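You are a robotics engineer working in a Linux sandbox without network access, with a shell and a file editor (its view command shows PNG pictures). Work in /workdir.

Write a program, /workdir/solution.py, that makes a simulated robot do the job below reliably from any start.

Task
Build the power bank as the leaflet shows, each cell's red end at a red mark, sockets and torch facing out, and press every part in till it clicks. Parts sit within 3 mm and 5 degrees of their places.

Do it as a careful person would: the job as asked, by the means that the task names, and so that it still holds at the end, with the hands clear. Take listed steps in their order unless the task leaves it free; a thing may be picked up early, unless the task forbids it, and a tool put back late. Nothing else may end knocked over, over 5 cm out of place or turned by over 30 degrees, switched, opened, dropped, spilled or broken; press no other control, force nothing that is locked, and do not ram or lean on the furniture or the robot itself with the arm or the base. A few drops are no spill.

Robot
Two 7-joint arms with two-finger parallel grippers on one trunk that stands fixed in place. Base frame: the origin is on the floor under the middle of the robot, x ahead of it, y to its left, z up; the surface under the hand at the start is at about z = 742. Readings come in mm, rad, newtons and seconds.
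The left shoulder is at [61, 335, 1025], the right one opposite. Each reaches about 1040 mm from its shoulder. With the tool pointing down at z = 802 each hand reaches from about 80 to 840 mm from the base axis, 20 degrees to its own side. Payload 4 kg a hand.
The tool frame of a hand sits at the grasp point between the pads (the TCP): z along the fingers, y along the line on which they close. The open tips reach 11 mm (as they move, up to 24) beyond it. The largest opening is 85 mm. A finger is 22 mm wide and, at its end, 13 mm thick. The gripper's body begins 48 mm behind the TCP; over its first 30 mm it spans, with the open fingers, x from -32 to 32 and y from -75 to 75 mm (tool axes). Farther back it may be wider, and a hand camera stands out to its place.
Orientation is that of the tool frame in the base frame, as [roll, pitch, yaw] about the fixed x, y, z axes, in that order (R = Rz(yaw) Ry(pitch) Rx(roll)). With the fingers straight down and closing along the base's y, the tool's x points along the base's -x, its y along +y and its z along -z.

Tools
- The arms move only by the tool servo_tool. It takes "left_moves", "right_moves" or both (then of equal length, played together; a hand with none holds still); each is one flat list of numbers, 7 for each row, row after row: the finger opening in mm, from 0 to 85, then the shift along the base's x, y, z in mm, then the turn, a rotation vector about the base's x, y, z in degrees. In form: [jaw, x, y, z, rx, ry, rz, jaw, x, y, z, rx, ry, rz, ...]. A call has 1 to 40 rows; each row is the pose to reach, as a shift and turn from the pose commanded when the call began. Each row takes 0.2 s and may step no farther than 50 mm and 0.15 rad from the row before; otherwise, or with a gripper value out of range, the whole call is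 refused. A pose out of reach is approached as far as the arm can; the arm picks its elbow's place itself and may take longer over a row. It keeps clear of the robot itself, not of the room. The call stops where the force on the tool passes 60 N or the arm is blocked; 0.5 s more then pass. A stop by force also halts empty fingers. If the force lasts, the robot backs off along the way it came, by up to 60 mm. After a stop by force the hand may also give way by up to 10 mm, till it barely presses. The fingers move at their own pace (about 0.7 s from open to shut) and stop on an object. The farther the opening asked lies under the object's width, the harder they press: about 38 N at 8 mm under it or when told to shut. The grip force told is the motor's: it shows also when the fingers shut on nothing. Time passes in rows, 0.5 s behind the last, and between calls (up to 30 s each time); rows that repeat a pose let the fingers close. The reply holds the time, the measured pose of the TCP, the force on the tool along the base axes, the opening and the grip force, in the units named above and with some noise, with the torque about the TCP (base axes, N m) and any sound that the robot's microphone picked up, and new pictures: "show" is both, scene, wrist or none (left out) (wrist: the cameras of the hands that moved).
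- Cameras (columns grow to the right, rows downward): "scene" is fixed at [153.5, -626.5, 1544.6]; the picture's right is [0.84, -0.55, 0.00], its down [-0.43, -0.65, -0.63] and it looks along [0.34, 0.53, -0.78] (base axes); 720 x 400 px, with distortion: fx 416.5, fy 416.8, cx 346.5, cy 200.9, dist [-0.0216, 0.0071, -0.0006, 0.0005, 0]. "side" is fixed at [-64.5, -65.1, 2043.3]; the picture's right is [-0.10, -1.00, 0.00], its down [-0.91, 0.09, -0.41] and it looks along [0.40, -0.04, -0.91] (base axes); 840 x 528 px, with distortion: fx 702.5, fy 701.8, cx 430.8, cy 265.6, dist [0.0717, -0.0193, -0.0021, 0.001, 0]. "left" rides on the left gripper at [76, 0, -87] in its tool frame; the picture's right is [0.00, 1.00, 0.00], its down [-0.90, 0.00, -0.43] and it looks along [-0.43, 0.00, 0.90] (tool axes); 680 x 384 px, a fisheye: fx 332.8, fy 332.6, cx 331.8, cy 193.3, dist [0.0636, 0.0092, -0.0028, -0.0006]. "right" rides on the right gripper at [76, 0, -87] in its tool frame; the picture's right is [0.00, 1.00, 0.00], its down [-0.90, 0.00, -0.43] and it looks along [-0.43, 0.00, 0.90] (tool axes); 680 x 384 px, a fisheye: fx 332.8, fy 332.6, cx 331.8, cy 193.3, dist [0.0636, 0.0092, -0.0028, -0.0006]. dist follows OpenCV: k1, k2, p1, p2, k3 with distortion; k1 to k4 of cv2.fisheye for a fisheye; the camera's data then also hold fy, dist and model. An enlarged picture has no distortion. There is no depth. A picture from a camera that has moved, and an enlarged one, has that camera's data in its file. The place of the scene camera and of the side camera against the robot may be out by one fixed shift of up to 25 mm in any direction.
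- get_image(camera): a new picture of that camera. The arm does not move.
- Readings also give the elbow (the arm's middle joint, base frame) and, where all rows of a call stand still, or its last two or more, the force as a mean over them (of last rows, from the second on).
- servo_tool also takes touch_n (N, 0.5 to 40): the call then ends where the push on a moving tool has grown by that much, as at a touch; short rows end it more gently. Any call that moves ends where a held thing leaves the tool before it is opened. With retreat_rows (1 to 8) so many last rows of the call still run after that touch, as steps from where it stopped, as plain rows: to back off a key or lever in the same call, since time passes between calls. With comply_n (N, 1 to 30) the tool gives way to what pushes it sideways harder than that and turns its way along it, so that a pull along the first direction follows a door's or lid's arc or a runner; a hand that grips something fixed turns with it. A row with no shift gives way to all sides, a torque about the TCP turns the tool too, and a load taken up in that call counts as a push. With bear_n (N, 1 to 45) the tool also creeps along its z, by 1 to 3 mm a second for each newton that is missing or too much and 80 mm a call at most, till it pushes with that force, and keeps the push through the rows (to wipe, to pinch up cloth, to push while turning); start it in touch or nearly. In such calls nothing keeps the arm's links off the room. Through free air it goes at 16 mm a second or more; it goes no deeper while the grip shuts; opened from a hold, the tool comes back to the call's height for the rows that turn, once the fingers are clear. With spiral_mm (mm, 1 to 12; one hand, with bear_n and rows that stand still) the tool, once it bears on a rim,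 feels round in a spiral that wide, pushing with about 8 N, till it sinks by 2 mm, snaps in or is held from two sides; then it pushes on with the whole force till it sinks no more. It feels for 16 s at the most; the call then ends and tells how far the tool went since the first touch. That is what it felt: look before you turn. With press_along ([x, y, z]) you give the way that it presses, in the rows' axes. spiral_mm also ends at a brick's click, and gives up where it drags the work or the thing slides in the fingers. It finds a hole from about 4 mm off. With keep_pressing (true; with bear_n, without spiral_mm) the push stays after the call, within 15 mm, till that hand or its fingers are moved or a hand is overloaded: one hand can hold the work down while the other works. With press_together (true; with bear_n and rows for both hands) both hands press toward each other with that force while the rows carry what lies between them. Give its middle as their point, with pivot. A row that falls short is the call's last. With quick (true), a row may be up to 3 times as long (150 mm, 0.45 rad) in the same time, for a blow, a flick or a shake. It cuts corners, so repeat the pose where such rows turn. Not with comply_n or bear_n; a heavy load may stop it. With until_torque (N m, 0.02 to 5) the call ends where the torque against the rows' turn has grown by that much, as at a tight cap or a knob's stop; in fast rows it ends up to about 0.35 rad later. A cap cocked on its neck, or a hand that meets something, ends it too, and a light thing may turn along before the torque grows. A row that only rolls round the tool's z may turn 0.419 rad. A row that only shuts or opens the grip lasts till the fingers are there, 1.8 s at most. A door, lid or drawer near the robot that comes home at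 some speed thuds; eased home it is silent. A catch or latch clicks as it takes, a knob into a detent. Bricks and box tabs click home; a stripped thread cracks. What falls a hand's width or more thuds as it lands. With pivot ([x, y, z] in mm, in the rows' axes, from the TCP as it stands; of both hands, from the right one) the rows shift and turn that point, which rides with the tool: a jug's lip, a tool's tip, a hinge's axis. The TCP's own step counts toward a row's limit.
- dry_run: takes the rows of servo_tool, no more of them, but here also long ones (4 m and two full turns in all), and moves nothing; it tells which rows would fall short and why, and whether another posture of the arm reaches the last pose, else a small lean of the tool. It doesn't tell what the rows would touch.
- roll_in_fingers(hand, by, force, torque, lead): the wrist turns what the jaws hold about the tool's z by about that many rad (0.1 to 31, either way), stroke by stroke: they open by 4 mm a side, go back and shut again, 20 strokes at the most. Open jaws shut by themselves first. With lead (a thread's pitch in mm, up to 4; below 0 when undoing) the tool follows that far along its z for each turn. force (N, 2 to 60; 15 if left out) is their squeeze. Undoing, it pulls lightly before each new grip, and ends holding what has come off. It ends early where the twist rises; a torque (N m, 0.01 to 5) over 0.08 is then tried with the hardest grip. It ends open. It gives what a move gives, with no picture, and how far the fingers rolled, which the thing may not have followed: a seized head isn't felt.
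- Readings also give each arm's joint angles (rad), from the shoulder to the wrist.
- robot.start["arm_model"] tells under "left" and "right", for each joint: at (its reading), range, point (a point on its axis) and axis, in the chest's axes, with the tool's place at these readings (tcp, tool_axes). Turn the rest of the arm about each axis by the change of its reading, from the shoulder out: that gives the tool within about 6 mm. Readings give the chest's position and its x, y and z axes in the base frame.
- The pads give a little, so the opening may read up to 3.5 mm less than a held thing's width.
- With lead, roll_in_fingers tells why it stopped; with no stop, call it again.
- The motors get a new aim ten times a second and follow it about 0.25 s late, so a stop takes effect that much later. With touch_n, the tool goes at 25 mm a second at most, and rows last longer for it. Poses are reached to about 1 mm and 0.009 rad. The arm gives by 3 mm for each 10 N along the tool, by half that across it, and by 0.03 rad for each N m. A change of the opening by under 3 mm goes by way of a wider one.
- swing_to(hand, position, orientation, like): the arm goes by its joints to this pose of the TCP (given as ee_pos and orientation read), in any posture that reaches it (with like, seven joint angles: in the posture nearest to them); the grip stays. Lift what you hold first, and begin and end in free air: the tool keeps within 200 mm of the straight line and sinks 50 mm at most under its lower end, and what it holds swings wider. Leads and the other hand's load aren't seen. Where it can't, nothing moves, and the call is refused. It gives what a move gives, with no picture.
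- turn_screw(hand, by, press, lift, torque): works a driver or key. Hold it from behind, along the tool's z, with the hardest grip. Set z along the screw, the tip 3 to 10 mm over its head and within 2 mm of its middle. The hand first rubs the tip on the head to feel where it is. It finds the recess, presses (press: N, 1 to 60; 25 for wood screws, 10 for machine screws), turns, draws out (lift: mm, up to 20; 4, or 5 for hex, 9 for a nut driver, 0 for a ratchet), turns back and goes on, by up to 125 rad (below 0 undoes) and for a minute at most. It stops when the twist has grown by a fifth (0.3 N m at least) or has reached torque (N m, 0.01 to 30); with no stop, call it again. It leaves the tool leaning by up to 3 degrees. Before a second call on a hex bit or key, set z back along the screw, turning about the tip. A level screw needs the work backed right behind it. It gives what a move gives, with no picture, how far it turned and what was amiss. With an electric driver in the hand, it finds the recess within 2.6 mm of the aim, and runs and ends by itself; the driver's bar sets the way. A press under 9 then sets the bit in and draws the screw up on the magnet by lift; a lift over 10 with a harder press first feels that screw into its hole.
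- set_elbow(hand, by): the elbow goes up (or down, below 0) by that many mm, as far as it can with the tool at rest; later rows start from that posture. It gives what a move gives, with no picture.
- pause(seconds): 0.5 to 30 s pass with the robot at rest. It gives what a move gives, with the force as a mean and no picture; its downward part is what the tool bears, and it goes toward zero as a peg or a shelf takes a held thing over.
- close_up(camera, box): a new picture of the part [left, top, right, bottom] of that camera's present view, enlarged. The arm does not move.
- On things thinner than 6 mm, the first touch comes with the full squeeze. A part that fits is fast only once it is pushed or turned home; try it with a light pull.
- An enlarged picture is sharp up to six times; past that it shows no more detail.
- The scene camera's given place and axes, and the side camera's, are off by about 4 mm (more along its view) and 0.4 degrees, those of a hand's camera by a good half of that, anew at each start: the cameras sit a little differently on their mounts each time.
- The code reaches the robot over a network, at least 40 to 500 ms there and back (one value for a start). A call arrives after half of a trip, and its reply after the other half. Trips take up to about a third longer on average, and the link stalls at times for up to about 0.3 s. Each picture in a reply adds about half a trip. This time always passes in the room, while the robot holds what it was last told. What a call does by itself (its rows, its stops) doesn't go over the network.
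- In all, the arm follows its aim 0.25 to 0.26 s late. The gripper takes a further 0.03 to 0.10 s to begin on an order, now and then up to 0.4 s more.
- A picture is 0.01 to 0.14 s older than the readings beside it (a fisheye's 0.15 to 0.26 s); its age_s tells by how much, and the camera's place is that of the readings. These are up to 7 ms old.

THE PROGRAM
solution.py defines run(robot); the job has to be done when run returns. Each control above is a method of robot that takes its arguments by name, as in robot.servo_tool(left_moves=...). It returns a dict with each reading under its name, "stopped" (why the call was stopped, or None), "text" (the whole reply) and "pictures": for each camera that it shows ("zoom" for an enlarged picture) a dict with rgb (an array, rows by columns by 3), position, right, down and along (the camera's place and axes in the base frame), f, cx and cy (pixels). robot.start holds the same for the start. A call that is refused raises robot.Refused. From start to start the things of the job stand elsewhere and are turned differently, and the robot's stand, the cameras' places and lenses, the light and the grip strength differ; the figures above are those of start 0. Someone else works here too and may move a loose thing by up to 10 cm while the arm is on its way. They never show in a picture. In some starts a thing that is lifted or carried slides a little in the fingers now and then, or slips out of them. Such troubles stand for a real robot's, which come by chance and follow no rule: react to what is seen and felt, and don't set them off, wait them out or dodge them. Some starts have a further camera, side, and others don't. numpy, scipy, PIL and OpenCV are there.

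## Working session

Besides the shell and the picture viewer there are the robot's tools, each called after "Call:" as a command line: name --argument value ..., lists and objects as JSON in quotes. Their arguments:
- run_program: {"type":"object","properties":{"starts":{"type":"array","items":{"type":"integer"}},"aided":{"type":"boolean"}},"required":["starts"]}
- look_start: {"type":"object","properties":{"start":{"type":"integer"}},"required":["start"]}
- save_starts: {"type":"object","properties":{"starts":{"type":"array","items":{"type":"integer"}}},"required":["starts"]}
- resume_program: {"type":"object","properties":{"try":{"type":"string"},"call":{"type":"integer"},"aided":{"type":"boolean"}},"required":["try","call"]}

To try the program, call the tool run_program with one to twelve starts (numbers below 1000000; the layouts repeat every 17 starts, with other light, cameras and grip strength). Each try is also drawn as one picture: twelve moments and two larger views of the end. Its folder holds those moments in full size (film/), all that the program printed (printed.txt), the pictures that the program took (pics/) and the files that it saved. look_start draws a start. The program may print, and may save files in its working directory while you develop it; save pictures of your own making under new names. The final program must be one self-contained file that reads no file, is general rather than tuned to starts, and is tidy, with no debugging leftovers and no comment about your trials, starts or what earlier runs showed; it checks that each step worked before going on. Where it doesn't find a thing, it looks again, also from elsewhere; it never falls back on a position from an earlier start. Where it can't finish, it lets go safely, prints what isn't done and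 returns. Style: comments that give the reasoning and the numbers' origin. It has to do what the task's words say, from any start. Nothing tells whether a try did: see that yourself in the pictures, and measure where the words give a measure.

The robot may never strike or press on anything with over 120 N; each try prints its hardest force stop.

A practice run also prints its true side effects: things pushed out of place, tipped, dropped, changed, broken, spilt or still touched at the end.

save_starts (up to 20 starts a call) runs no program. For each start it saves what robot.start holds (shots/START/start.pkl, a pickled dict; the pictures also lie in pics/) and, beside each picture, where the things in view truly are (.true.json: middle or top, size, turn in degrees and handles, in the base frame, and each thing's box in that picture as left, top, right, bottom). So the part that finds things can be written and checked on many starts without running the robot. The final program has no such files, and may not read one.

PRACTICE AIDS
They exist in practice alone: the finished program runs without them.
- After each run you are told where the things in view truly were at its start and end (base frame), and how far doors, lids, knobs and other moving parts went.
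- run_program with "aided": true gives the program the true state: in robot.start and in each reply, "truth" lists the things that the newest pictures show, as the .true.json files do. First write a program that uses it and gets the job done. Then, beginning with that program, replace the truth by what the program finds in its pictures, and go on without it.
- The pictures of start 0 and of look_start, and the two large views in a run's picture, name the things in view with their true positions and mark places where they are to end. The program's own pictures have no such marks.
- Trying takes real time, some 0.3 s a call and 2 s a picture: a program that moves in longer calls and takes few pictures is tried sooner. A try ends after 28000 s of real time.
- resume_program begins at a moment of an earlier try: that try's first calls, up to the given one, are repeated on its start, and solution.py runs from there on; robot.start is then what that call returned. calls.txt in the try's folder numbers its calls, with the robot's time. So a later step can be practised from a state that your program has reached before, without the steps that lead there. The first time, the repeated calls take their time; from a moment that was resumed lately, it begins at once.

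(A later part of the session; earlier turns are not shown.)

```bash
cd /workdir && ls && ls runs | tail -20 && wc -l src/* && cat dev/build.sh && cat dev/hooks.py
```

```text
__pycache__
dev
pics
runs
shots
solution.py
src
start0
tmp
020_start171
020_start172
020_start173
020_start174
020_start175
020_start176
020_start177
021_start178
022_start179
022_start180
022_start181
022_start182
022_start183
022_start184
022_start185
022_start186
022_start187
022_start188
022_start189
022_start190
   70 src/10_geo.py
  161 src/20_shapes.py
  221 src/30_picture.py
   83 src/40_search.py
  243 src/50_arm.py
  289 src/60_table.py
   75 src/70_grasps.py
  444 src/80_job.py
 1586 total
#!/bin/sh
cd /workdir; if [ "$1" = final ]; then cat src/*.py > solution.py; else cat src/*.py dev/hooks.py $1 > solution.py; fi; python3 -m py_compile solution.py && wc -l solution.py


# ======== development only
import pickle as _pk, time as _tm, traceback as _tb
np.set_printoptions(precision=2, suppress=True, linewidth=200)
_L = open('trace.txt', 'w'); _FITS = []; _S = dict(n=0, clock=0, pics=0, job=None)
def _log(*a):
    _L.write(f"[{_S['n']} {_S['clock']:.0f}] " + ' '.join(str(x) for x in a) + '\n'); _L.flush()
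def _p(T): return f"{T[:3,3]} y{yaw_of(T):.1f} t{np.degrees(np.arccos(np.clip(abs(T[2,2]),0,1))):.1f}"
def _name(solids):
    return next((k for k, v in SHAPES.items() if v is solids), 'stack')
class _Rec:
    def __init__(s, robot):
        s._r = robot; s.start = robot.start; s.Refused = robot.Refused; s.log = []
    def __getattr__(s, n):
        f = getattr(s._r, n)
        def call(**k):
            r = f(**k); _S['n'] += 1; _S['clock'] = r.get('clock', _S['clock'])
            for p in (r.get('pictures') or {}).values(): p['call'] = _S['n']
            if r.get('truth'): _S['truth'] = r['truth']
            s.log.append((n, k, {a: b for a, b in r.items() if a not in ('pictures', 'text')}))
            if r.get('heard'): _log('   HEARD', r['heard'])
            if r.get('stopped') and 'as much as was asked' not in r['stopped']: _log('   STOPPED', r['stopped'])
            return r
        return call
_fit = fit_edges
def fit_edges(solids, guess, pictures, spread, reaches=(7, 4, 2, 1.2), around=()):
    T, e = _fit(solids, guess, pictures, spread, reaches, around); d = inverse(guess) @ T; m = e * pictures[0].likeness(solids, T, around); k = dict(around=around)
    _log('   fit', _name(solids), f'm{m:.2f} e{e:.2f}', _p(T), 'd', d[:3, 3], turn_of(d), 'pic', [p.data.get('call') for p in pictures])
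    _FITS.append(dict(name=_name(solids), solids=solids, guess=guess, T=T, m=m, spread=spread, around=k.get('around', ()), pics=[({a: b for a, b in p.data.items() if a != 'rgb'}, p.place, p.hidden_by, p.gain) for p in pictures]))
    return T, e
def _wrap(cls, name, before=None, after=None):
    f = getattr(cls, name, None)
    if f is None: return
    def g(self, *a, **k):
        if before: before(self, *a, **k)
        try: r = f(self, *a, **k)
        except Trouble as e:
            if not getattr(e, 'told', 0): _log('TROUBLE in', name, e); e.told = 1
            raise
        if after: after(self, r, *a, **k)
        return r
    setattr(cls, name, g)
_wrap(Job, 'install', lambda s, attempt: _log('=====', *s.table.todo[0], 'try', attempt, 'fast', s.fastened, len(s.table.built)))
for _n in 'pick carry place secure recover set_aside find find_stack press_home let_go nudge'.split():
    _wrap(Job, _n, lambda s, *a, _n=_n, **k: _log(_n), (lambda s, r, *a, **k: _log('  left', r)) if _n == 'press_home' else None)
_wrap(Job, 'plan', after=lambda s, g, *a, **k: _log('  plan', g[1].side, np.array(g[2], float).round(1), _p(g[0].pose), 'ov', round(overlap(g[0].pose @ holding(g[0].kind, g[2]), opening_for(g[0].kind, g[2]), s.table.obstacles(g[0])), 1), 'tool', g[1].unfold(g[0].pose @ holding(g[0].kind, g[2]))[3:].round()))
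_wrap(Job, 'travel', lambda s, goal: s.arm.load and _log('   to', _p(goal), 'risk', s.table.risk(s.arm.load[0])[s.table.index(np.linspace(s.arm.aim[:3, 3], goal[:3, 3], 10))].round(1)))
_wrap(Job, 'feel_level', after=lambda s, r: _log('level', s.table.level))
_wrap(Job, 'prepare', after=lambda s, r: _log('stock', s.table.back, [(t.kind, *t.pose[:3, 3].round().astype(int).tolist()) for t in s.table.loose]))
_wrap(Arm, 'calibrate', after=lambda s, r, *a: _log('mount', s.side, s.mount[:3, 3], _p(r)))
_wrap(Arm, 'feel', after=lambda s, r, goal, force, pace: _log('   feel', force, 'touch' if r else 'free', 'tool-goal', (s.tool - goal)[:3, 3], 'z', round(s.tool[2, 3], 2), 'F', s.read('force')))
_wrap(Arm, 'settle', lambda s, *a, **k: _S.update(n0=_S['n']), lambda s, r, goal, within: _log('   settle', within, 'n', _S['n'] - _S['n0'], (s.tool - goal)[:3, 3], turn_of(s.tool @ inverse(goal))))
_wrap(Arm, 'grip', after=lambda s, r, jaw: _log('   grip', round(jaw), s.read('opening'), 'F', s.read('force')))
_wrap(Arm, 'go', after=lambda s, r, *a, **k: (norm((s.tool - s.aim)[:3, 3]) > 3 or abs(s.joints[6]) > 165 or norm(s.read('force')) > 5) and _log('   go', s.side, (s.tool - s.aim)[:3, 3], s.joints.round(), 'F', s.read('force')))
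_wrap(Arm, 'tidy', lambda s: _S.update(q=s.joints, n1=_S['n'], e=s.read('elbow')), lambda s, r: _S['n'] > _S['n1'] and _log('   tidy', _S['n'] - _S['n1'], _S['q'].round(), s.joints.round(), _S['e'].round()))
_wrap(Job, 'check_both', after=lambda s, r: _log('  seated', _p(s.seated(s.table.todo[0][1])), 'load', _p(s.arm.load[1])))
def _truth():
    return [(t['name'], *map(int, t['centre']), t['tilt']) for t in _S.get('truth', []) if t['tilt'] > 3 or t['centre'][2] > 759]
_wrap(Table, 'scan', lambda s, *a, **k: _S.update(old=list(s.loose)), lambda s, r, *a, **k: _log('  scan -', [t.kind for t in _S['old'] if t not in s.loose], '+', [(t.kind, _p(t.pose)) for t in s.loose if t not in _S['old']]))
_run = run
def run(robot):
    robot = _Rec(robot); t0 = _tm.time(); c0 = _tm.process_time()
    try: _run(robot)
    except Exception:
        _log(_tb.format_exc()); print(_tb.format_exc()[-600:])
    finally:
        _log('real', round(_tm.time() - t0), 'cpu', round(_tm.process_time() - c0)); _pk.dump((robot.log, _FITS), open('log.pkl', 'wb'))
```

```bash
cd /workdir && cat src/10_geo.py src/20_shapes.py src/30_picture.py
```

```text
import collections
import functools
import itertools

import cv2
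import numpy as np
from scipy.spatial.transform import Rotation

# ---------------------------------------------------------------- poses
# Poses are 4 x 4 matrices; lengths are in mm and angles in degrees.


def pose(shift=(0, 0, 0), turn=(0, 0, 0)):
    """A shift with a turn that is given as a rotation vector."""
    T = np.eye(4)
    T[:3, :3] = Rotation.from_rotvec(np.array(turn, float), degrees=True).as_matrix()
    T[:3, 3] = shift
    return T


def flat(x, y, z, yaw=0):
    return pose((x, y, z), (0, 0, yaw))


def turned(centre, turn):
    """A turn about a point."""
    return pose(centre, turn) @ pose(np.negative(centre))


def raised(T, height):
    return pose((0, 0, height)) @ T


def apply(T, points):
    return np.asarray(points, float) @ T[:3, :3].T + T[:3, 3]


def turn_of(T):
    return Rotation.from_matrix(T[:3, :3]).as_rotvec(degrees=True)


def yaw_of(T):
    return np.degrees(np.arctan2(T[1, 0], T[0, 0]))


def tilt_of(T):
    return np.degrees(np.arccos(min(T[2, 2], 1)))


def wrap(angle):
    return (angle + 180) % 360 - 180


def unit(v):
    return v / (np.linalg.norm(v, axis=-1, keepdims=True) + 1e-12)


def cheapest(options):
    """Of (cost, option) pairs, the option that costs least."""
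    return min(options, key=lambda pair: pair[0])[1]


def best(results):
    """Of (pose, match) pairs, the one that matches best."""
    return max(results, key=lambda pair: pair[1])


inverse = np.linalg.inv
norm = np.linalg.norm
DOWN = pose(turn=(0, 180, 0))  # the tool with its fingers straight down


# ---------------------------------------------------------------- shapes
# A shape is a list of solids. Its frame has the origin in the middle of its
# underside and x toward the torch end of the finished power bank. The sizes
# were measured on close-ups of the parts.


def box(colour, x, y, z, rod=None):
    """One solid; a lone number n means -n..n. With rod = 0 or 2, it is the
    cylinder along that axis which fills the box."""
    low, high = np.array([(-v, v) if np.isscalar(v) else v for v in (x, y, z)], float).T
    return [(colour, low, high, rod)]


def decal(colour, x, y, z, layer=1):
    """A print on a level face; a higher layer lies on a lower one."""
    return box(colour, x, y, (z, z + 0.02 * layer))


def mirrored(solids, axis):
    flip = np.where(np.arange(3) == axis, -1, 1)
    return solids + [(c, np.minimum(lo * flip, hi * flip), np.maximum(lo * flip, hi * flip), rod)
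                     for c, lo, hi, rod in solids]


MARKS = -12.6, 58.5  # x of the red marks in a cell tray


def cell_tray(colour, floor):
    """Four bays, each with a white cross on a red mark at its +x end."""
    half = box(colour, 74, (22, 25.5), (0, floor + 9.7))
    for x in MARKS:
        half += decal('mark', (x - 9.1, x + 9.1), (3, 19.2), floor)
        half += decal('white', (x - 4.5, x + 4.6), (9.7, 12.5), floor, 2)
        half += decal('white', (x - 1.3, x + 1.45), (6.15, 16.05), floor, 2)
        half += decal('any', (x - 51.5, x - 42), (9.5, 12.5), floor)
    walls = (box(colour, (70.5, 74), 25.5, (0, floor + 9.5))
             + box(colour, (68, 70.6), 22, (floor, floor + 15))
             + box('any', (67.4, 68), 17, (floor + 2, floor + 13.5)))
    return (box(colour, 74, 25.5, (0, floor)) + mirrored(half, 1) + mirrored(walls, 0)
            + box(colour, 2.2, 21, (floor, floor + 15)) + box('any', 2.7, 17, (floor + 2, floor + 13.5))
            + box(colour, 68, 1.3, (floor, floor + 5)))


SHAPES = {
    'bottom shell': cell_tray('blue', 2),
    'grey deck': cell_tray('grey', 12),
    'cell': (box('green', (-31.8, 20.45), 9.15, (0, 18.3), rod=0)
             + box('red', (20.45, 31.8), 9.15, (0, 18.3), rod=0)
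             + box('none', (-31.85, -31.8), 6.9, (2.25, 16.05), rod=0)),  # a cap that mirrors the room
    'white deck': (box('white', 73.5, 25.4, (0, 14))
                   + decal('green', 36.7, 16.8, 14)
                   + decal('dark', (-23.5, -8), 7.8, 14, 2) + decal('dark', (5.9, 29.6), 6.8, 14, 2)
                   + decal('dark', (-67.1, -50.3), 14.3, 14) + decal('yellow', (52.2, 67.1), 11.3, 14)
                   + mirrored(mirrored(box('white', (64, 71), (19.5, 22.8), (14, 18)), 0), 1)),
    'board': (box('green', 38, 18, (0, 1.9))
              + box('dark', (-23.8, -8.2), 7.7, (1.9, 11)) + box('dark', (6.1, 29.9), 6.9, (1.9, 5))
              + box('dark', (-35.2, -29.1), (4, 13.1), (1.9, 2.8))
              + box('dark', (-35.2, -28.1), (-12, -4.9), (1.9, 2.8))),
    'socket block': (box('black', 8.9, 14.9, (0, 11))
                     + mirrored(decal('metal', (-8.9, 1.1), (1, 13.8), 11), 1)
                     + box('any', (-9.1, -8.9), 14, (1.5, 10.9))),
    'torch': (box('yellow', 7.95, 11.9, (0, 12)) + decal('plain', (5.1, 7.2), 11.1, 12)
              + box('any', (7.95, 8.8), 10.5, (1, 11))),
    'display': (box('metal', 15.9, 10.4, (0, 10)) + decal('dark', 15, (-5.6, 9.5), 10)
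                + decal('cyan', 15, (-9.5, -5.6), 10) + decal('any', 9.3, (-4.4, 8.2), 10, 2)),
    'top shell': (mirrored(box('blue', 73.9, (23, 25.5), (0, 16)) + box('blue', 73.9, (11.5, 25.5), (14, 16)), 1)
                  + box('blue', (-73.9, 1), 25.5, (14, 16)) + box('blue', (35, 73.9), 25.5, (14, 16))
                  + box('metal', (-33.2, -26.8), 3.2, (16, 20), rod=2)),
    'button': box('orange', 7.25, 7.25, (0, 8), rod=2),
}


def bounds(solids):
    return np.min([s[1] for s in solids], 0), np.max([s[2] for s in solids], 0)


def corners(solids):
    return np.array(list(itertools.product(*zip(*bounds(solids)))))


def cast(bodies, eye, points):
    """Follows the rays from the eye through the points. A body is (solids,
    pose). Gives how far each ray gets and the colour that it meets."""
    rays = unit(points - eye)
    depth = np.full(len(rays), np.inf)
    colours = np.full(len(rays), 'none', dtype='U8')
    for solids, T in bodies:
        start, way = apply(inverse(T), eye), rays @ T[:3, :3] + 1e-9
        for colour, low, high, rod in solids:
            a, b = (low - start) / way, (high - start) / way
            near, far = np.minimum(a, b).max(1), np.maximum(a, b).min(1)
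            if rod is not None:
                across = [i for i in range(3) if i != rod]
                o, d = (start - (low + high) / 2)[across], way[:, across]
                dd, od = (d * d).sum(1), d @ o
                gap = od ** 2 - dd * (o @ o - (high[1] - low[1]) ** 2 / 4)
                root = np.sqrt(np.maximum(gap, 0))
                near = np.maximum(near, (-od - root) / dd)
                far = np.where(gap > 0, np.minimum(far, (-od + root) / dd), -1)
            hit = (near <= far) & (near > 0) & (near < depth)
            depth[hit], colours[hit] = near[hit], colour
    return depth, colours


def outline(solids, eye, pitch):
    """Points on every edge and silhouette line of the solids, seen from the
    eye (in their own frame), with the direction of the line at each."""
    points, ways = [], []

    def line(a, b):
        count = int(norm(b - a) / pitch + 0.5)
        t = (np.arange(count)[:, None] + 0.5) / max(count, 1)
        points.append(a + (b - a) * t)
        ways.append(np.tile(unit(b - a), (count, 1)))

    for _, low, high, rod in solids:
        if rod is None:
            ends = np.array(list(itertools.product(*zip(low, high))))
            for i, bit in itertools.product(range(8), (1, 2, 4)):
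                if not i & bit and (i & 1 or high[2] - low[2] > 0.1):  # a decal has one outline
                    line(ends[i], ends[i | bit])
            continue
        middle, radius, axis = (low + high) / 2, (high[1] - low[1]) / 2, np.eye(3)[rod]
        half = axis * (high - low) / 2
        to_eye = (eye - middle) * (1 - axis)
        u, v = unit(to_eye), np.cross(axis, unit(to_eye))
        t = np.arange(0, 2 * np.pi, pitch / radius)[:, None]
        graze = np.arccos(min(radius / norm(to_eye), 1))
        for side in (-1, 1):
            points.append(middle + side * half + radius * (u * np.cos(t) + v * np.sin(t)))
            ways.append(v * np.cos(t) - u * np.sin(t))
            rim = middle + radius * (u * np.cos(graze) + side * v * np.sin(graze))
            line(rim - half, rim + half)
    return np.vstack(points), np.vstack(ways)


def top_view(solids, pitch, rim=0):
    """A grid of points on a shape as seen from above, and their colours."""
    low, high = bounds(solids)
    x, y = np.meshgrid(*(np.arange(low[i] - rim + 0.1, high[i] + rim, pitch) for i in (0, 1)))
    far = 1e5
    depth, colours = cast([(solids, np.eye(4))], np.array([0, 0, far]), np.c_[x.flat, y.flat, np.zeros(x.size)])
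    z = np.where(np.isfinite(depth), far - depth, high[2] / 2)
    return np.dstack([x, y, z.reshape(x.shape)]), colours.reshape(x.shape)


def fingertip(opening):
    """How far the tips reach beyond the TCP; measured by touching the table."""
    return np.interp(opening, (18, 30, 40, 51, 65, 75, 85), (24.1, 23.7, 22.4, 20.8, 17.6, 14.6, 10.9))


def gripper(opening):
    """Pads, finger links and body in the tool frame, a little oversize."""
    y, z = opening / 2, fingertip(opening)
    return mirrored(box('hand', 11.5, (y, y + 8), (z - 38, z))
                    + box('hand', 14.5, (y + 1, y + 19), (z - 45, z - 14))
                    + box('hand', 20, (y, y + 27), (-60, z - 34))
                    + box('hand', 20, (0.6 * y, y + 38), (-70, -38))
                    + box('hand', 24, (0, 45), (-150, -52)), 1)


# ---------------------------------------------------------------- pictures
# Typical colours, under an exposure that gives the mat its listed colour. The
# later tones of a colour are those of side faces, which mirror the red mat.
PALETTE = {'mat': [(172, 76, 56)],
           'red': [(205, 55, 50), (205, 35, 25)],
           'orange': [(236, 113, 47), (255, 155, 68), (135, 52, 18)],
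           'yellow': [(225, 180, 25), (165, 112, 25)],
           'green': [(80, 144, 88), (40, 110, 60)],
           'blue': [(56, 76, 132), (44, 31, 45)],
           'cyan': [(72, 162, 205)],
           'plain': [(120, 120, 118), (62, 44, 38)]}


def tint(rgb):
    """Two numbers for hue and saturation that do not depend on brightness."""
    r, g, b = np.moveaxis(np.asarray(rgb, np.float32), -1, 0)
    return np.stack([r - g, g - b], -1) / (r + g + b + 20)[..., None]


class Picture:
    """A picture with its camera's place and the bodies that may hide things in it."""

    def __init__(self, data, place, hidden_by, gain):
        self.data, self.place, self.hidden_by = data, place, hidden_by
        self.rgb = cv2.GaussianBlur(data['rgb'].astype(np.float32), (0, 0), 0.8)
        some = self.rgb[::4, ::4]
        mat = some[norm(tint(some) - tint(PALETTE['mat'][0]), axis=-1) < 0.08]
        self.gain = sum(PALETTE['mat'][0]) / np.median(mat.sum(1)) if len(mat) > 1000 else gain

    def maps(self):
        """A 0..1 map for each colour."""
        tints = tint(self.rgb)
        maps = {name: sum((1 + ((tints - tint(tone)) ** 2).sum(-1) / 0.06 ** 2) ** -4 for tone in tones)
                for name, tones in PALETTE.items()}
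        total = sum(maps.values()) + 1e-12
        maps = {name: near / total for name, near in maps.items()}
        # Colourless surfaces differ by brightness alone. Shadows blur the
        # limits, so the ranges overlap.
        level, plain = self.rgb.mean(-1) * float(self.gain) + 1, maps['plain']
        above = {limit: 1 / (1 + (limit / level) ** 8) for limit in (35, 80, 115, 125, 165)}
        return dict(maps, white=plain * above[115], metal=plain * above[80], black=plain * (1 - above[80]),
                    dark=plain * (1 - above[125]), grey=plain * above[35] * (1 - above[165]),
                    mark=maps['red'] + maps['mat'], none=0.4 * maps['mat'])

    @property
    def eye(self):
        return self.place[:3, 3]

    def project(self, points):
        x, y, z = np.moveaxis(apply(inverse(self.place), points), -1, 0)
        d = self.data
        if d.get('model') == 'fisheye':
            off = np.hypot(x, y) + 1e-9
            angle = np.arctan2(off, z)
            scale = angle * np.polyval([*d['dist'][::-1], 1], angle ** 2) / off
        else:
            scale = 1 / np.maximum(z, 1e-6)
        return np.stack([d['cx'] + d['f'] * x * scale, d['cy'] + d.get('fy', d['f']) * y * scale], -1)

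    def clear(self):
        """A map that is 0 where the hand or its load hides the view."""
        mask = np.ones(self.rgb.shape[:2], np.float32)
        steps = np.array(list(itertools.product((0, 0.5, 1), repeat=3)))
        for solids, T in self.hidden_by:
            for _, low, high, _ in solids:
                points = apply(T, low + steps * (high - low))
                ahead = apply(inverse(self.place), points)[:, 2] > 10
                if ahead.sum() > 2:
                    hull = cv2.convexHull(np.clip(self.project(points[ahead]), -1e4, 1e4).astype(np.int32))
                    cv2.fillConvexPoly(mask, hull, 0)
        return mask

    def inside(self, pixels):
        return ((pixels > 1) & (pixels < np.array(self.rgb.shape[1::-1]) - 2)).all(-1)

    def read(self, layer, pixels):
        """Values of a colour map, or of an image, at a 2-D array of pixels."""
        image = self.maps[layer] if isinstance(layer, str) else layer
        return cv2.remap(image, pixels.astype(np.float32), None, cv2.INTER_LINEAR,
                         borderMode=cv2.BORDER_REPLICATE)

    def scene(self, solids, T, around):
        return [(solids, T), *around, *(body for body in self.hidden_by if body[0] is not solids)]

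    def unhidden(self, scene, points):
        free = cast(scene, self.eye, points)[0] > norm(points - self.eye, axis=1) - 0.1
        return free & self.inside(self.project(points))

    def shows(self, solids, T, around=()):
        """Whether most of a shape at that pose would be in view."""
        points, colours = top_view(solids, 4)
        points = apply(T, points[colours != 'none'])
        return self.unhidden([*self.hidden_by, *around], points).mean() > 0.7

    def likeness(self, solids, T, around=()):
        """0..1: how well the colours on top of a shape agree with the picture.
        Small patches count nearly as much as large ones: they tell the ends apart."""
        points, colours = top_view(solids, 1.5 if bounds(solids)[1][0] > 40 else 0.5)
        shares, weights = [0.03], [1e-6]
        for colour in set(colours.flat) - {'none', 'any'}:
            patch = points[cv2.erode((colours == colour).astype(np.uint8), np.ones((3, 3)), borderValue=0) > 0]
            some = apply(T, np.random.default_rng(0).permutation(patch)[:80])
            some = some[self.unhidden(self.scene(solids, T, around), some)]
            if len(some) >= 10:
                shares.append(0.03 + 0.97 * self.read(str(colour), self.project(some)[None]).mean())
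                weights.append(len(patch) ** 0.25)
        return float(np.exp(np.average(np.log(shares), weights=weights)))

    def agreement(self, bodies, points):
        """0..1: how well the bodies explain the colours that are seen toward the points."""
        colours, pixels = cast(bodies, self.eye, points)[1], self.project(points)
        return sum(self.read(str(colour), pixels[None, colours == colour]).sum()
                   for colour in set(colours) - {'any'}) / len(points)

    def visible(self, solids, T, around=()):
        """Points on those colour edges of a shape that this camera can see,
        the direction across each edge and the colours on its two sides."""
        points, ways = outline(solids, apply(inverse(T), self.eye), 2.5 if bounds(solids)[1][0] > 40 else 1.2)
        points = apply(T, points)
        across = unit(np.cross(ways @ T[:3, :3].T, points - self.eye))
        scene = self.scene(solids, T, around)
        keep = self.unhidden(scene, points)
        points, across = points[keep], across[keep]
        before, left, right, after = (cast(scene, self.eye, points + s * across)[1]
                                      for s in (-0.4, -0.03, 0.03, 0.4))
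        keep = (before != after) & (before == left) & (after == right)
        keep &= ~np.isin(before, ('hand', 'any')) & ~np.isin(after, ('hand', 'any'))
        return points[keep], across[keep], before[keep], after[keep]

    def edges(self, solids, T, reach, around=()):
        """Looks for a shape's colour edges up to reach mm from where they
        should be. Gives the edge points, the direction across each edge, how
        far that way the picture has it, and how clear it is (0: not found)."""
        points, across, before, after = self.visible(solids, T, around)
        if not len(points):
            return points, across, np.zeros(0), np.zeros(0)

        # The colour maps tell which step along the profile is the edge ...
        step = max(0.8 * np.median(norm(points - self.eye, axis=1)) / self.data['f'], 0.15)
        window, count = max(int(0.7 / step), 2), int(reach / step) + 1
        offsets = np.arange(-count - window - 2, count + window + 3) * step
        pixels = self.project(points[:, None] + offsets[:, None] * across[:, None])
        mid = np.arange(window + 2, len(offsets) - window - 2)

        def both_sides(profile):
            return (sum(profile[:, mid + way * k] for k in range(1, window + 1)) / window for way in (-1, 1))

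        jump, own = np.zeros((2, len(points), len(mid)))
        for colour in set(before) | set(after):
            behind, ahead = both_sides(self.read(str(colour), pixels))
            jump += ((after == colour).astype(float) - (before == colour))[:, None] * (ahead - behind)
            if colour != 'none':
                own += (before == colour)[:, None] * behind + (after == colour)[:, None] * ahead
        # The background may have the part's own colour; then any contrast counts, though less.
        rgb = self.read(self.rgb, pixels)
        behind, ahead = both_sides(rgb)
        contrast = np.minimum(norm(ahead - behind, axis=-1) / (norm(ahead + behind, axis=-1) + 40) / 0.12, 1)
        outer = ((before == 'none') | (after == 'none'))[:, None]
        jump = np.where(outer, np.maximum(jump / 1.1, 0.5 * own * contrast), jump / 1.5)
        peak = np.argmax(jump * (1 - 0.3 * (offsets[mid] / reach) ** 2), 1)
        rows = np.arange(len(points))
        clear = np.clip((jump[rows, peak] - 0.25) / 0.35, 0, 1) * self.inside(pixels).all(1)

        # ... and the picture's own gradient where exactly it lies.
        near = mid[peak][:, None] + np.arange(-window - 1, window + 2)
        colours = rgb[rows[:, None], near]
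        change = unit(colours[:, -2] - colours[:, 1])
        slope = np.maximum(((colours[:, 2:] - colours[:, :-2]) * change[:, None]).sum(-1), 0) ** 3 + 1e-9
        found = (slope * offsets[near[:, 1:-1]]).sum(1) / slope.sum(1)
        return points, across, found, clear


def lever(points, across, T):
    """How far each edge moves for 1 mm and 1 degree along and about T's axes."""
    R = T[:3, :3]
    return np.hstack([across @ R, np.radians(np.cross(points - T[:3, 3], across) @ R)])


def solve(levers, found, clear, off_prior, spread, reach):
    """The step that best explains the edges and stays near the prior. Stray
    edges lose weight; a true one is trusted to about half a millimetre, as
    neighbours share their errors."""
    step = np.zeros(levers.shape[1])
    for width in np.geomspace(reach, max(reach / 6, 0.2), 8):
        weight = clear / (1 + ((found - levers @ step) / width) ** 2) ** 2 / 0.5 ** 2
        normal = levers.T @ (levers * weight[:, None]) + np.diag(1 / spread ** 2)
        step = np.linalg.solve(normal, levers.T @ (weight * found) - off_prior / spread ** 2)
    return step


def fit_edges(solids, guess, pictures, spread, reaches=(7, 4, 2, 1.2), around=()):
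    """Moves a shape till its edges match the pictures. spread: how far it may
    be from the guess along and about its own axes; around: bodies that may
    hide it. Gives its pose and how well the edges match, 0..1."""
    T, spread = guess, np.array(spread, float)
    for reach in reaches:
        seen = [picture.edges(solids, T, reach, around) for picture in pictures]
        points, across, found, clear = map(np.concatenate, zip(*seen))
        if len(points) < 12:
            return T, 0.0
        levers, off = lever(points, across, T), inverse(guess) @ T
        step = solve(levers, found, clear, np.r_[off[:3, 3], turn_of(off)], spread, reach)
        T = T @ pose(step[:3], step[3:])
    # Long edges would still match after a shift along them, so those that fix
    # the one and the other level direction count equally.
    good = (clear > 0.3) & (abs(found - levers @ step) < 0.6)
    weights = levers[:, np.argsort(abs(T[2, :3]))[:2]] ** 2
    return T, float(np.sqrt(np.prod(good @ weights / (weights.sum(0) + 1e-9))))


def fit(solids, guess, pictures, spread, reaches=(7, 4, 2, 1.2), around=()):
    """The same, with a match in which the colours count too."""
    T, match = fit_edges(solids, guess, pictures, spread, reaches, around)
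    return T, match * pictures[0].likeness(solids, T, around)


NEAR = 5, 2.5, 1.2  # the reaches for a guess that is good already
```

```bash
cd /workdir && cat src/40_search.py src/50_arm.py
```

```text
# ---------------------------------------------------------------- search
GRID = 2.0  # mm; about two pixels of a hand camera at survey height


def template(solids):
    """(colour, weight, sample points) for each colour that a shape shows from
    above, and points just outside each of its four sides."""
    high = bounds(solids)[1]
    pitch = 1 if high[0] > 30 else 0.5
    points, colours = top_view(solids, pitch, rim=8)
    groups = []
    for colour in np.unique(colours):
        inward = pitch * cv2.distanceTransform((colours == colour).astype(np.uint8), cv2.DIST_L2, 3)
        chosen = points[(inward > 2.5) & (inward < 6.5) if colour == 'none' else inward > 1.4]
        chosen = np.random.default_rng(0).permutation(chosen)
        if colour == 'none':
            sides = [chosen[sign * chosen[:, i] > high[i]][:24] for i in (0, 1) for sign in (-1, 1)]
        elif colour != 'any' and len(chosen) * pitch ** 2 > 30:  # smaller patches blur away
            groups.append((str(colour), len(chosen) ** 0.5, chosen[:60]))
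    # The main colour comes first: the largest one that the bare table does not share.
    groups.sort(key=lambda group: (group[0] in ('white', 'metal'), -group[1]))
    total = sum(weight for _, weight, _ in groups)
    return [(colour, weight / total, points) for colour, weight, points in groups], sides


def seen_from_above(picture, colour, x, y, z):
    """A colour map laid on a level grid, and where on it the view is free."""
    pixels = picture.project(np.dstack([x, y, np.full_like(x, z)]))
    shown = picture.read(picture.clear, pixels) * picture.inside(pixels)
    return picture.read(colour, pixels) * shown, shown


def candidates(solids, picture, level, area, least=0.5):
    """Where in the area (x0, y0, x1, y1) the picture looks like that shape
    lying on a surface at that level. Gives (score 0..1, pose), the best first."""
    groups, sides = template(solids)
    size, height = bounds(solids)[1][:2], bounds(solids)[1][2]
    rim = int((norm(size) + 12) / GRID)
    x, y = np.meshgrid(*(np.arange(area[i] - rim * GRID, area[i + 2] + rim * GRID, GRID) for i in (0, 1)))
    layers = []
    for colour, _, points in groups:
        layer, shown = seen_from_above(picture, colour, x, y, level + points[:, 2].mean())
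        layers.append(layer + 0.2 * (1 - shown))

    # Seen at a slant, a shape ends at its foot on the near side and at its top on the far one.
    beyond = np.minimum(*(seen_from_above(picture, groups[0][0], x, y, level + z)[0] for z in (0, height)))

    # Whatever its turn, a shape needs its colours within its reach: a cheap first sieve.
    keep = np.zeros(x.shape, bool)
    keep[rim:-rim, rim:-rim] = True
    for (_, _, points), layer in zip(groups[:2], layers):
        span = 2 * int(np.percentile(norm(points[:, :2], axis=1), 25) / GRID) + 1
        keep &= cv2.dilate(cv2.blur(layer, (2, 2)), np.ones((span, span))) > 0.3
    spots = np.flatnonzero(keep)

    def mean(layer, points, yaw):
        steps = np.rint(apply(flat(0, 0, 0, yaw), points)[:, :2] / GRID).astype(int)
        return layer.ravel()[spots[:, None] + steps @ (1, x.shape[1])].mean(1)

    scores, yaws = np.zeros((2, len(spots)))
    for yaw in range(0, 360, 4 if size[0] > 50 else 10):
        # A part ends where its shape does: its main colour goes on at no side.
        score = 1 - 0.6 * np.max([mean(beyond, side, yaw) for side in sides], 0)
        for (_, weight, points), layer in zip(groups, layers):
            score *= (0.02 + mean(layer, points, yaw)) ** weight
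        yaws[score > scores] = yaw
        scores = np.maximum(scores, score)

    found, places = [], np.c_[x.ravel()[spots], y.ravel()[spots], 0 * scores]
    while len(found) < 12 and scores.max(initial=0) > least:
        i = scores.argmax()
        found.append((float(scores[i]), flat(*places[i, :2], level, yaws[i])))
        scores[(abs(apply(inverse(found[-1][1]), places)[:, :2]) < 3 * least * size).all(1)] = 0
    return found


def lookalikes(solids, T):
    """A candidate pose and those that a rough view takes for it: turned end for
    end about its middle or, with a cell tray, about its inner marks."""
    pivots = (0, MARKS[0]) if any(solid[0] in ('mark', 'grey') for solid in solids) else (0,)
    return [T] + [T @ turned((x, 0, 0), (0, 0, 180)) for x in pivots]


# ---------------------------------------------------------------- arms
UPPER_ARM, FOREARM, HAND = 421, 314, 310  # link lengths, as in robot.start['arm_model']
PARKING = {'left': 360, 'right': -450}  # y; a wall stands left of the table


class Trouble(Exception):
    """A step went wrong; it is taken up again from a fresh look."""


class Failure(Exception):
    """The job cannot be finished."""


def backed(T, distance):
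    """The tool pose drawn back along the fingers."""
    return T @ pose((0, 0, -distance))


class Arm:
    """One arm with its gripper and its hand camera."""

    def __init__(self, robot, side):
        self.robot, self.side, self.reply = robot, side, robot.start
        self.sign = 1 if side == 'right' else -1
        self.shoulder = np.add(robot.start['arm_model'][side]['point'][1], robot.start['chest position'])
        self.aim = self.tool  # the commanded pose, from which rows count
        self.jaw, self.width = 85, 0  # the opening asked for; that of the load
        self.load = None  # what the fingers hold: (kind, its pose in the tool frame)
        self.snaps = self.pops = 0  # how often a part was heard to click in, and to spring out
        self.lens, self.gain = robot.start['pictures'][side], 1.0
        axes = Rotation.from_matrix(np.transpose([self.lens[key] for key in ('right', 'down', 'along')]))
        self.stated = inverse(self.tool) @ pose(self.lens['position'], axes.as_rotvec(degrees=True))
        self.mount = self.stated  # the camera's pose in the tool frame

    def read(self, name):
        return np.array(self.reply[f'{self.side}_{name}'])

    @property
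    def tool(self):
        return pose(self.read('ee_pos'), Rotation.from_euler('xyz', self.read('orientation')).as_rotvec(degrees=True))

    @property
    def joints(self):
        return np.degrees(self.read('joint angles'))

    def call(self, control, **arguments):
        try:
            self.reply = getattr(self.robot, control)(**arguments)
        except self.robot.Refused as refusal:
            raise Trouble(f'{control} was refused: {refusal}') from refusal
        heard = str(self.reply.get('heard'))
        self.snaps += heard.count('snap')
        self.pops += heard.count('pop')

    # The wrist's roll counts from the line from shoulder to wrist. Its joint
    # is in the middle at 180 degrees and ends near 5 and 355.

    def wrist(self, T):
        return apply(T, (0, 0, -HAND)) - self.shoulder

    def bearing(self, T):
        return np.degrees(np.arctan2(*self.wrist(T)[1::-1]))

    def unfold(self, T):
        """A tool pose as x, y, z, lean about x and y, and roll."""
        axis = np.cross((0, 0, -1), T[:3, 2])
        lean = unit(axis) * np.degrees(np.arcsin(norm(axis)))
        return np.r_[T[:3, 3], lean[:2], (yaw_of(pose(turn=-lean) @ T @ DOWN) - self.bearing(T)) % 360]

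    def fold(self, numbers):
        T = pose(numbers[:3], (*numbers[3:5], 0)) @ DOWN
        return T @ pose(turn=(0, 0, -self.bearing(T) - numbers[5]))

    def cramped(self, T):
        """By about how many mm the wrist is too near the shoulder: the elbow's
        range ends at 243 mm, and an upright upper arm is a singular posture."""
        wrist = self.wrist(T)
        span = norm(wrist)
        opposite = np.clip((UPPER_ARM ** 2 + span ** 2 - FOREARM ** 2) / (2 * UPPER_ARM * span), -1, 1)
        slope = np.degrees(np.arcsin(wrist[2] / span) + np.arccos(opposite))
        return max(0, 256 - span, 4 * (slope - 80))

    def strain(self, T):
        """0 for a pose that the arm takes with ease; it grows toward the limits."""
        stretched = max(0, norm(self.wrist(T)) - (UPPER_ARM + FOREARM - 20))
        rolled = max(0, abs(self.unfold(T)[5] - 180) - 145)
        other = PARKING['left' if self.side == 'right' else 'right']
        across = max(0, self.sign * (T[1, 3] - other) + 190)
        return self.cramped(T) + stretched + rolled ** 2 / 40 + across

    def plumb(self, T):
        """The pose with its fingers straight down."""
        return self.fold(self.unfold(T) * (1, 1, 1, 0, 0, 1))

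    def eased(self, T, centre):
        """The pose leaned about a point, just enough for the wrist to be comfortable."""
        outward = np.cross((0, 0, 1), unit(self.wrist(T) * (1, 1, 0)))
        poses = [turned(centre, outward * lean) @ T for lean in range(-18, 19, 3)]
        return min(poses, key=lambda P: self.strain(P) + 0.1 * norm(turn_of(P @ inverse(T))))

    def play(self, poses, **options):
        """Runs through the poses, one to a row. False if the robot stopped on the way."""
        for first in range(0, len(poses), 40):
            chunk = poses[first:first + 40]
            rows = [[self.jaw, *(T - self.aim)[:3, 3], *turn_of(T @ inverse(self.aim))] for T in chunk]
            self.call('servo_tool', **{f'{self.side}_moves': np.ravel(rows).tolist()}, **options)
            self.aim = self.tool if self.reply['stopped'] else chunk[-1]
            if self.load and (self.read('opening') < self.width - 4 or 'left the tool' in str(self.reply['stopped'])):
                self.load = None
                raise Trouble('the part slipped out of the fingers')
            if self.reply['stopped']:
                return False
        return True

    def go(self, *goals, intrusion=lambda T: 0, too_low=lambda T: 0):
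        """Moves through free air from goal to goal and comes to rest. Between them it
        gives way to its own shoulder, to what stands at the back and to what is below."""
        here = self.unfold(self.aim)
        joint = self.sign * self.joints[6] + 180
        here[5] = joint + wrap(here[5] - joint)
        poses = []
        for goal in goals:
            there = self.unfold(goal)
            if abs(wrap(there[5] - here[5])) < 12:  # not a full turn for a small correction
                there[5] = here[5] + wrap(there[5] - here[5])
            allowed = {f: max(0, f(self.fold(here)), f(goal)) for f in (self.cramped, intrusion, too_low)}

            def between(t):
                numbers = here + (there - here) * t
                for f in (intrusion, self.cramped, self.cramped, self.cramped, too_low):
                    T = self.fold(numbers)
                    way = (-1, 0, 0) if f is intrusion else (0, 0, 1) if f is too_low else self.wrist(T) * (1, 1, 0)
                    numbers[:3] += unit(np.array(way)) * max(0, f(T) - allowed[f])
                return self.fold(numbers)

            # The robot allows 50 mm and 8.6 degrees a row. A load goes slowly, so that it
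            # does not fly or roll far if it is lost. The speed swells and fades like a sine.
            pace = 10 if self.load else 40
            shares = np.linspace(0, 1, int(abs(there - here).max() / 3) + 2)
            line = [between(t) for t in shares]
            rows = np.cumsum([0] + [max(norm((b - a)[:3, 3]) / pace, norm(turn_of(b @ inverse(a))) / 7.5)
                                    for a, b in zip(line, line[1:])])
            phases = np.linspace(0, np.pi, int(rows[-1] * np.pi / 2) + 3)[1:-1]
            poses += [between(t) for t in np.interp(rows[-1] * (1 - np.cos(phases)) / 2, rows, shares)] + [goal]
            here = there
        if not self.play(poses + poses[-1:] * 2):
            raise Trouble(f'the {self.side} arm was stopped on its way')
        if norm((self.tool - self.aim)[:3, 3]) > 10 or norm(turn_of(self.tool @ inverse(self.aim))) > 3:
            self.aim = self.tool
            raise Trouble(f'the {self.side} arm did not reach its goal')

    def feel(self, goal, force, pace):
        """Creeps to the goal by pace mm a row. True if the push grew by that force first."""
        shift, turn = (goal - self.aim)[:3, 3], turn_of(goal @ inverse(self.aim))
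        count = int(max(norm(shift) / pace, norm(turn))) + 1
        start = pose(turn=turn_of(self.aim))
        return not self.play([pose(self.aim[:3, 3] + shift * t, turn * t) @ start
                              for t in np.arange(1, count + 1) / count], touch_n=force)

    def settle(self, goal, within):
        """Every move ends about half a millimetre off, each time anew. So the
        move is repeated till the hand happens to be near enough."""
        for _ in range(12):
            miss = (self.tool - goal)[:3, 3]
            if norm(miss * (1, 1, 0.5)) < within:
                return
            self.aim = pose(0.3 * (self.tool - self.aim)[:3, 3]) @ self.aim
            self.play([raised(goal, 0.6), goal, goal])

    def grip(self, jaw):
        self.jaw = jaw
        self.play([self.aim] * 2)

    def tidy(self):
        """Brings the elbow back to the top, where the roll has its full range."""
        for _ in range(3):
            sideways = np.cross((0, 0, 1), unit(self.wrist(self.aim) * (1, 1, 0)))
            if abs((self.read('elbow') - self.shoulder) @ sideways) > 70:
                self.call('set_elbow', hand=self.side, by=100)

    def park(self):
        """Waits high at its own side of the table."""
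        goal = flat(460, PARKING[self.side], 980, 90 * self.sign) @ DOWN
        if norm((self.aim - goal)[:3, 3]) > 20:
            self.go(raised(self.aim, max(0, 880 - self.aim[2, 3])), goal)

    def wake(self):
        """Takes the elbow-up posture from which all later moves are planned."""
        if min(self.joints[[1, 5]]) < 0:
            goal = flat(520, -335 * self.sign, 1000, 90 * self.sign) @ DOWN
            like = np.radians([0, 25, 0, 85, 0, 70, -90])
            self.call('swing_to', hand=self.side, position=goal[:3, 3].tolist(), like=like.tolist(),
                      orientation=Rotation.from_matrix(goal[:3, :3]).as_euler('xyz').tolist())
            self.aim = self.tool
        self.park()
        self.tidy()

    def look(self, points=None, margin=8):
        """The whole view, or a close-up of the points with a margin in mm."""
        for _ in range(4):  # the arm creeps on for a moment after a move
            before = self.tool
            self.call('pause', seconds=0.5)
            if norm(apply(self.tool, (0, 0, 80)) - apply(before, (0, 0, 80))) < 0.2:
                break
        # The tool's reading and the mount give a steadier place than the picture tells.
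        place = self.tool @ self.mount
        if points is None:
            data = self.robot.get_image(camera=self.side)['pictures'][self.side]
        else:
            pixels, size = Picture(self.lens, place, [], 1).project(points), np.array(self.lens['rgb'].shape[1::-1])
            low, high = np.clip(pixels.min(0), 0, size), np.clip(pixels.max(0), 0, size)
            half = np.maximum((high - low) / 2 + margin * self.lens['f'] / norm(points.mean(0) - place[:3, 3]), 50)
            box = np.r_[np.maximum((low + high) / 2 - half, 0), np.minimum((low + high) / 2 + half, size)]
            data = self.robot.close_up(camera=self.side, box=box.astype(int).tolist())['pictures']['zoom']
        bodies = [(gripper(self.read('opening')), self.tool)]
        if self.load:
            bodies.append((SHAPES[self.load[0]], self.tool @ self.load[1]))
        picture = Picture(data, place, bodies, self.gain)
        self.gain = picture.gain
        return picture

    def calibrate(self, solids, T, views):
        """Fits the camera's mount to (tool pose, picture) views of one shape that
        lies level, and gives the shape's pose. The spread holds the mount near the
        stated one, to twice the stated error, and the shape at its felt height."""
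        mount = self.mount
        spread = np.array([5, 5, 5, 0.3, 0.3, 0.3, 30, 30, 0.02, 0.05, 0.05, 10])
        for reach in (9, 4, 1.5, 1.2):
            rows = []
            for tool, picture in views:
                picture.place = tool @ mount
                points, across, found, clear = picture.edges(solids, T, reach)
                levers = np.hstack([-lever(points, across, picture.place), lever(points, across, T)])
                rows.append((levers, found, clear))
            off = inverse(self.stated) @ mount
            step = solve(*map(np.concatenate, zip(*rows)), np.r_[off[:3, 3], turn_of(off), np.zeros(6)], spread, reach)
            mount, T = mount @ pose(step[:3], step[3:6]), T @ pose(step[6:9], step[9:])
        if fit(solids, T, [views[-1][1]], spread=[0.01] * 6, reaches=[1.2])[1] < 0.6:
            raise Trouble('the views of the bottom shell disagree')
        self.mount = mount
        return T
```

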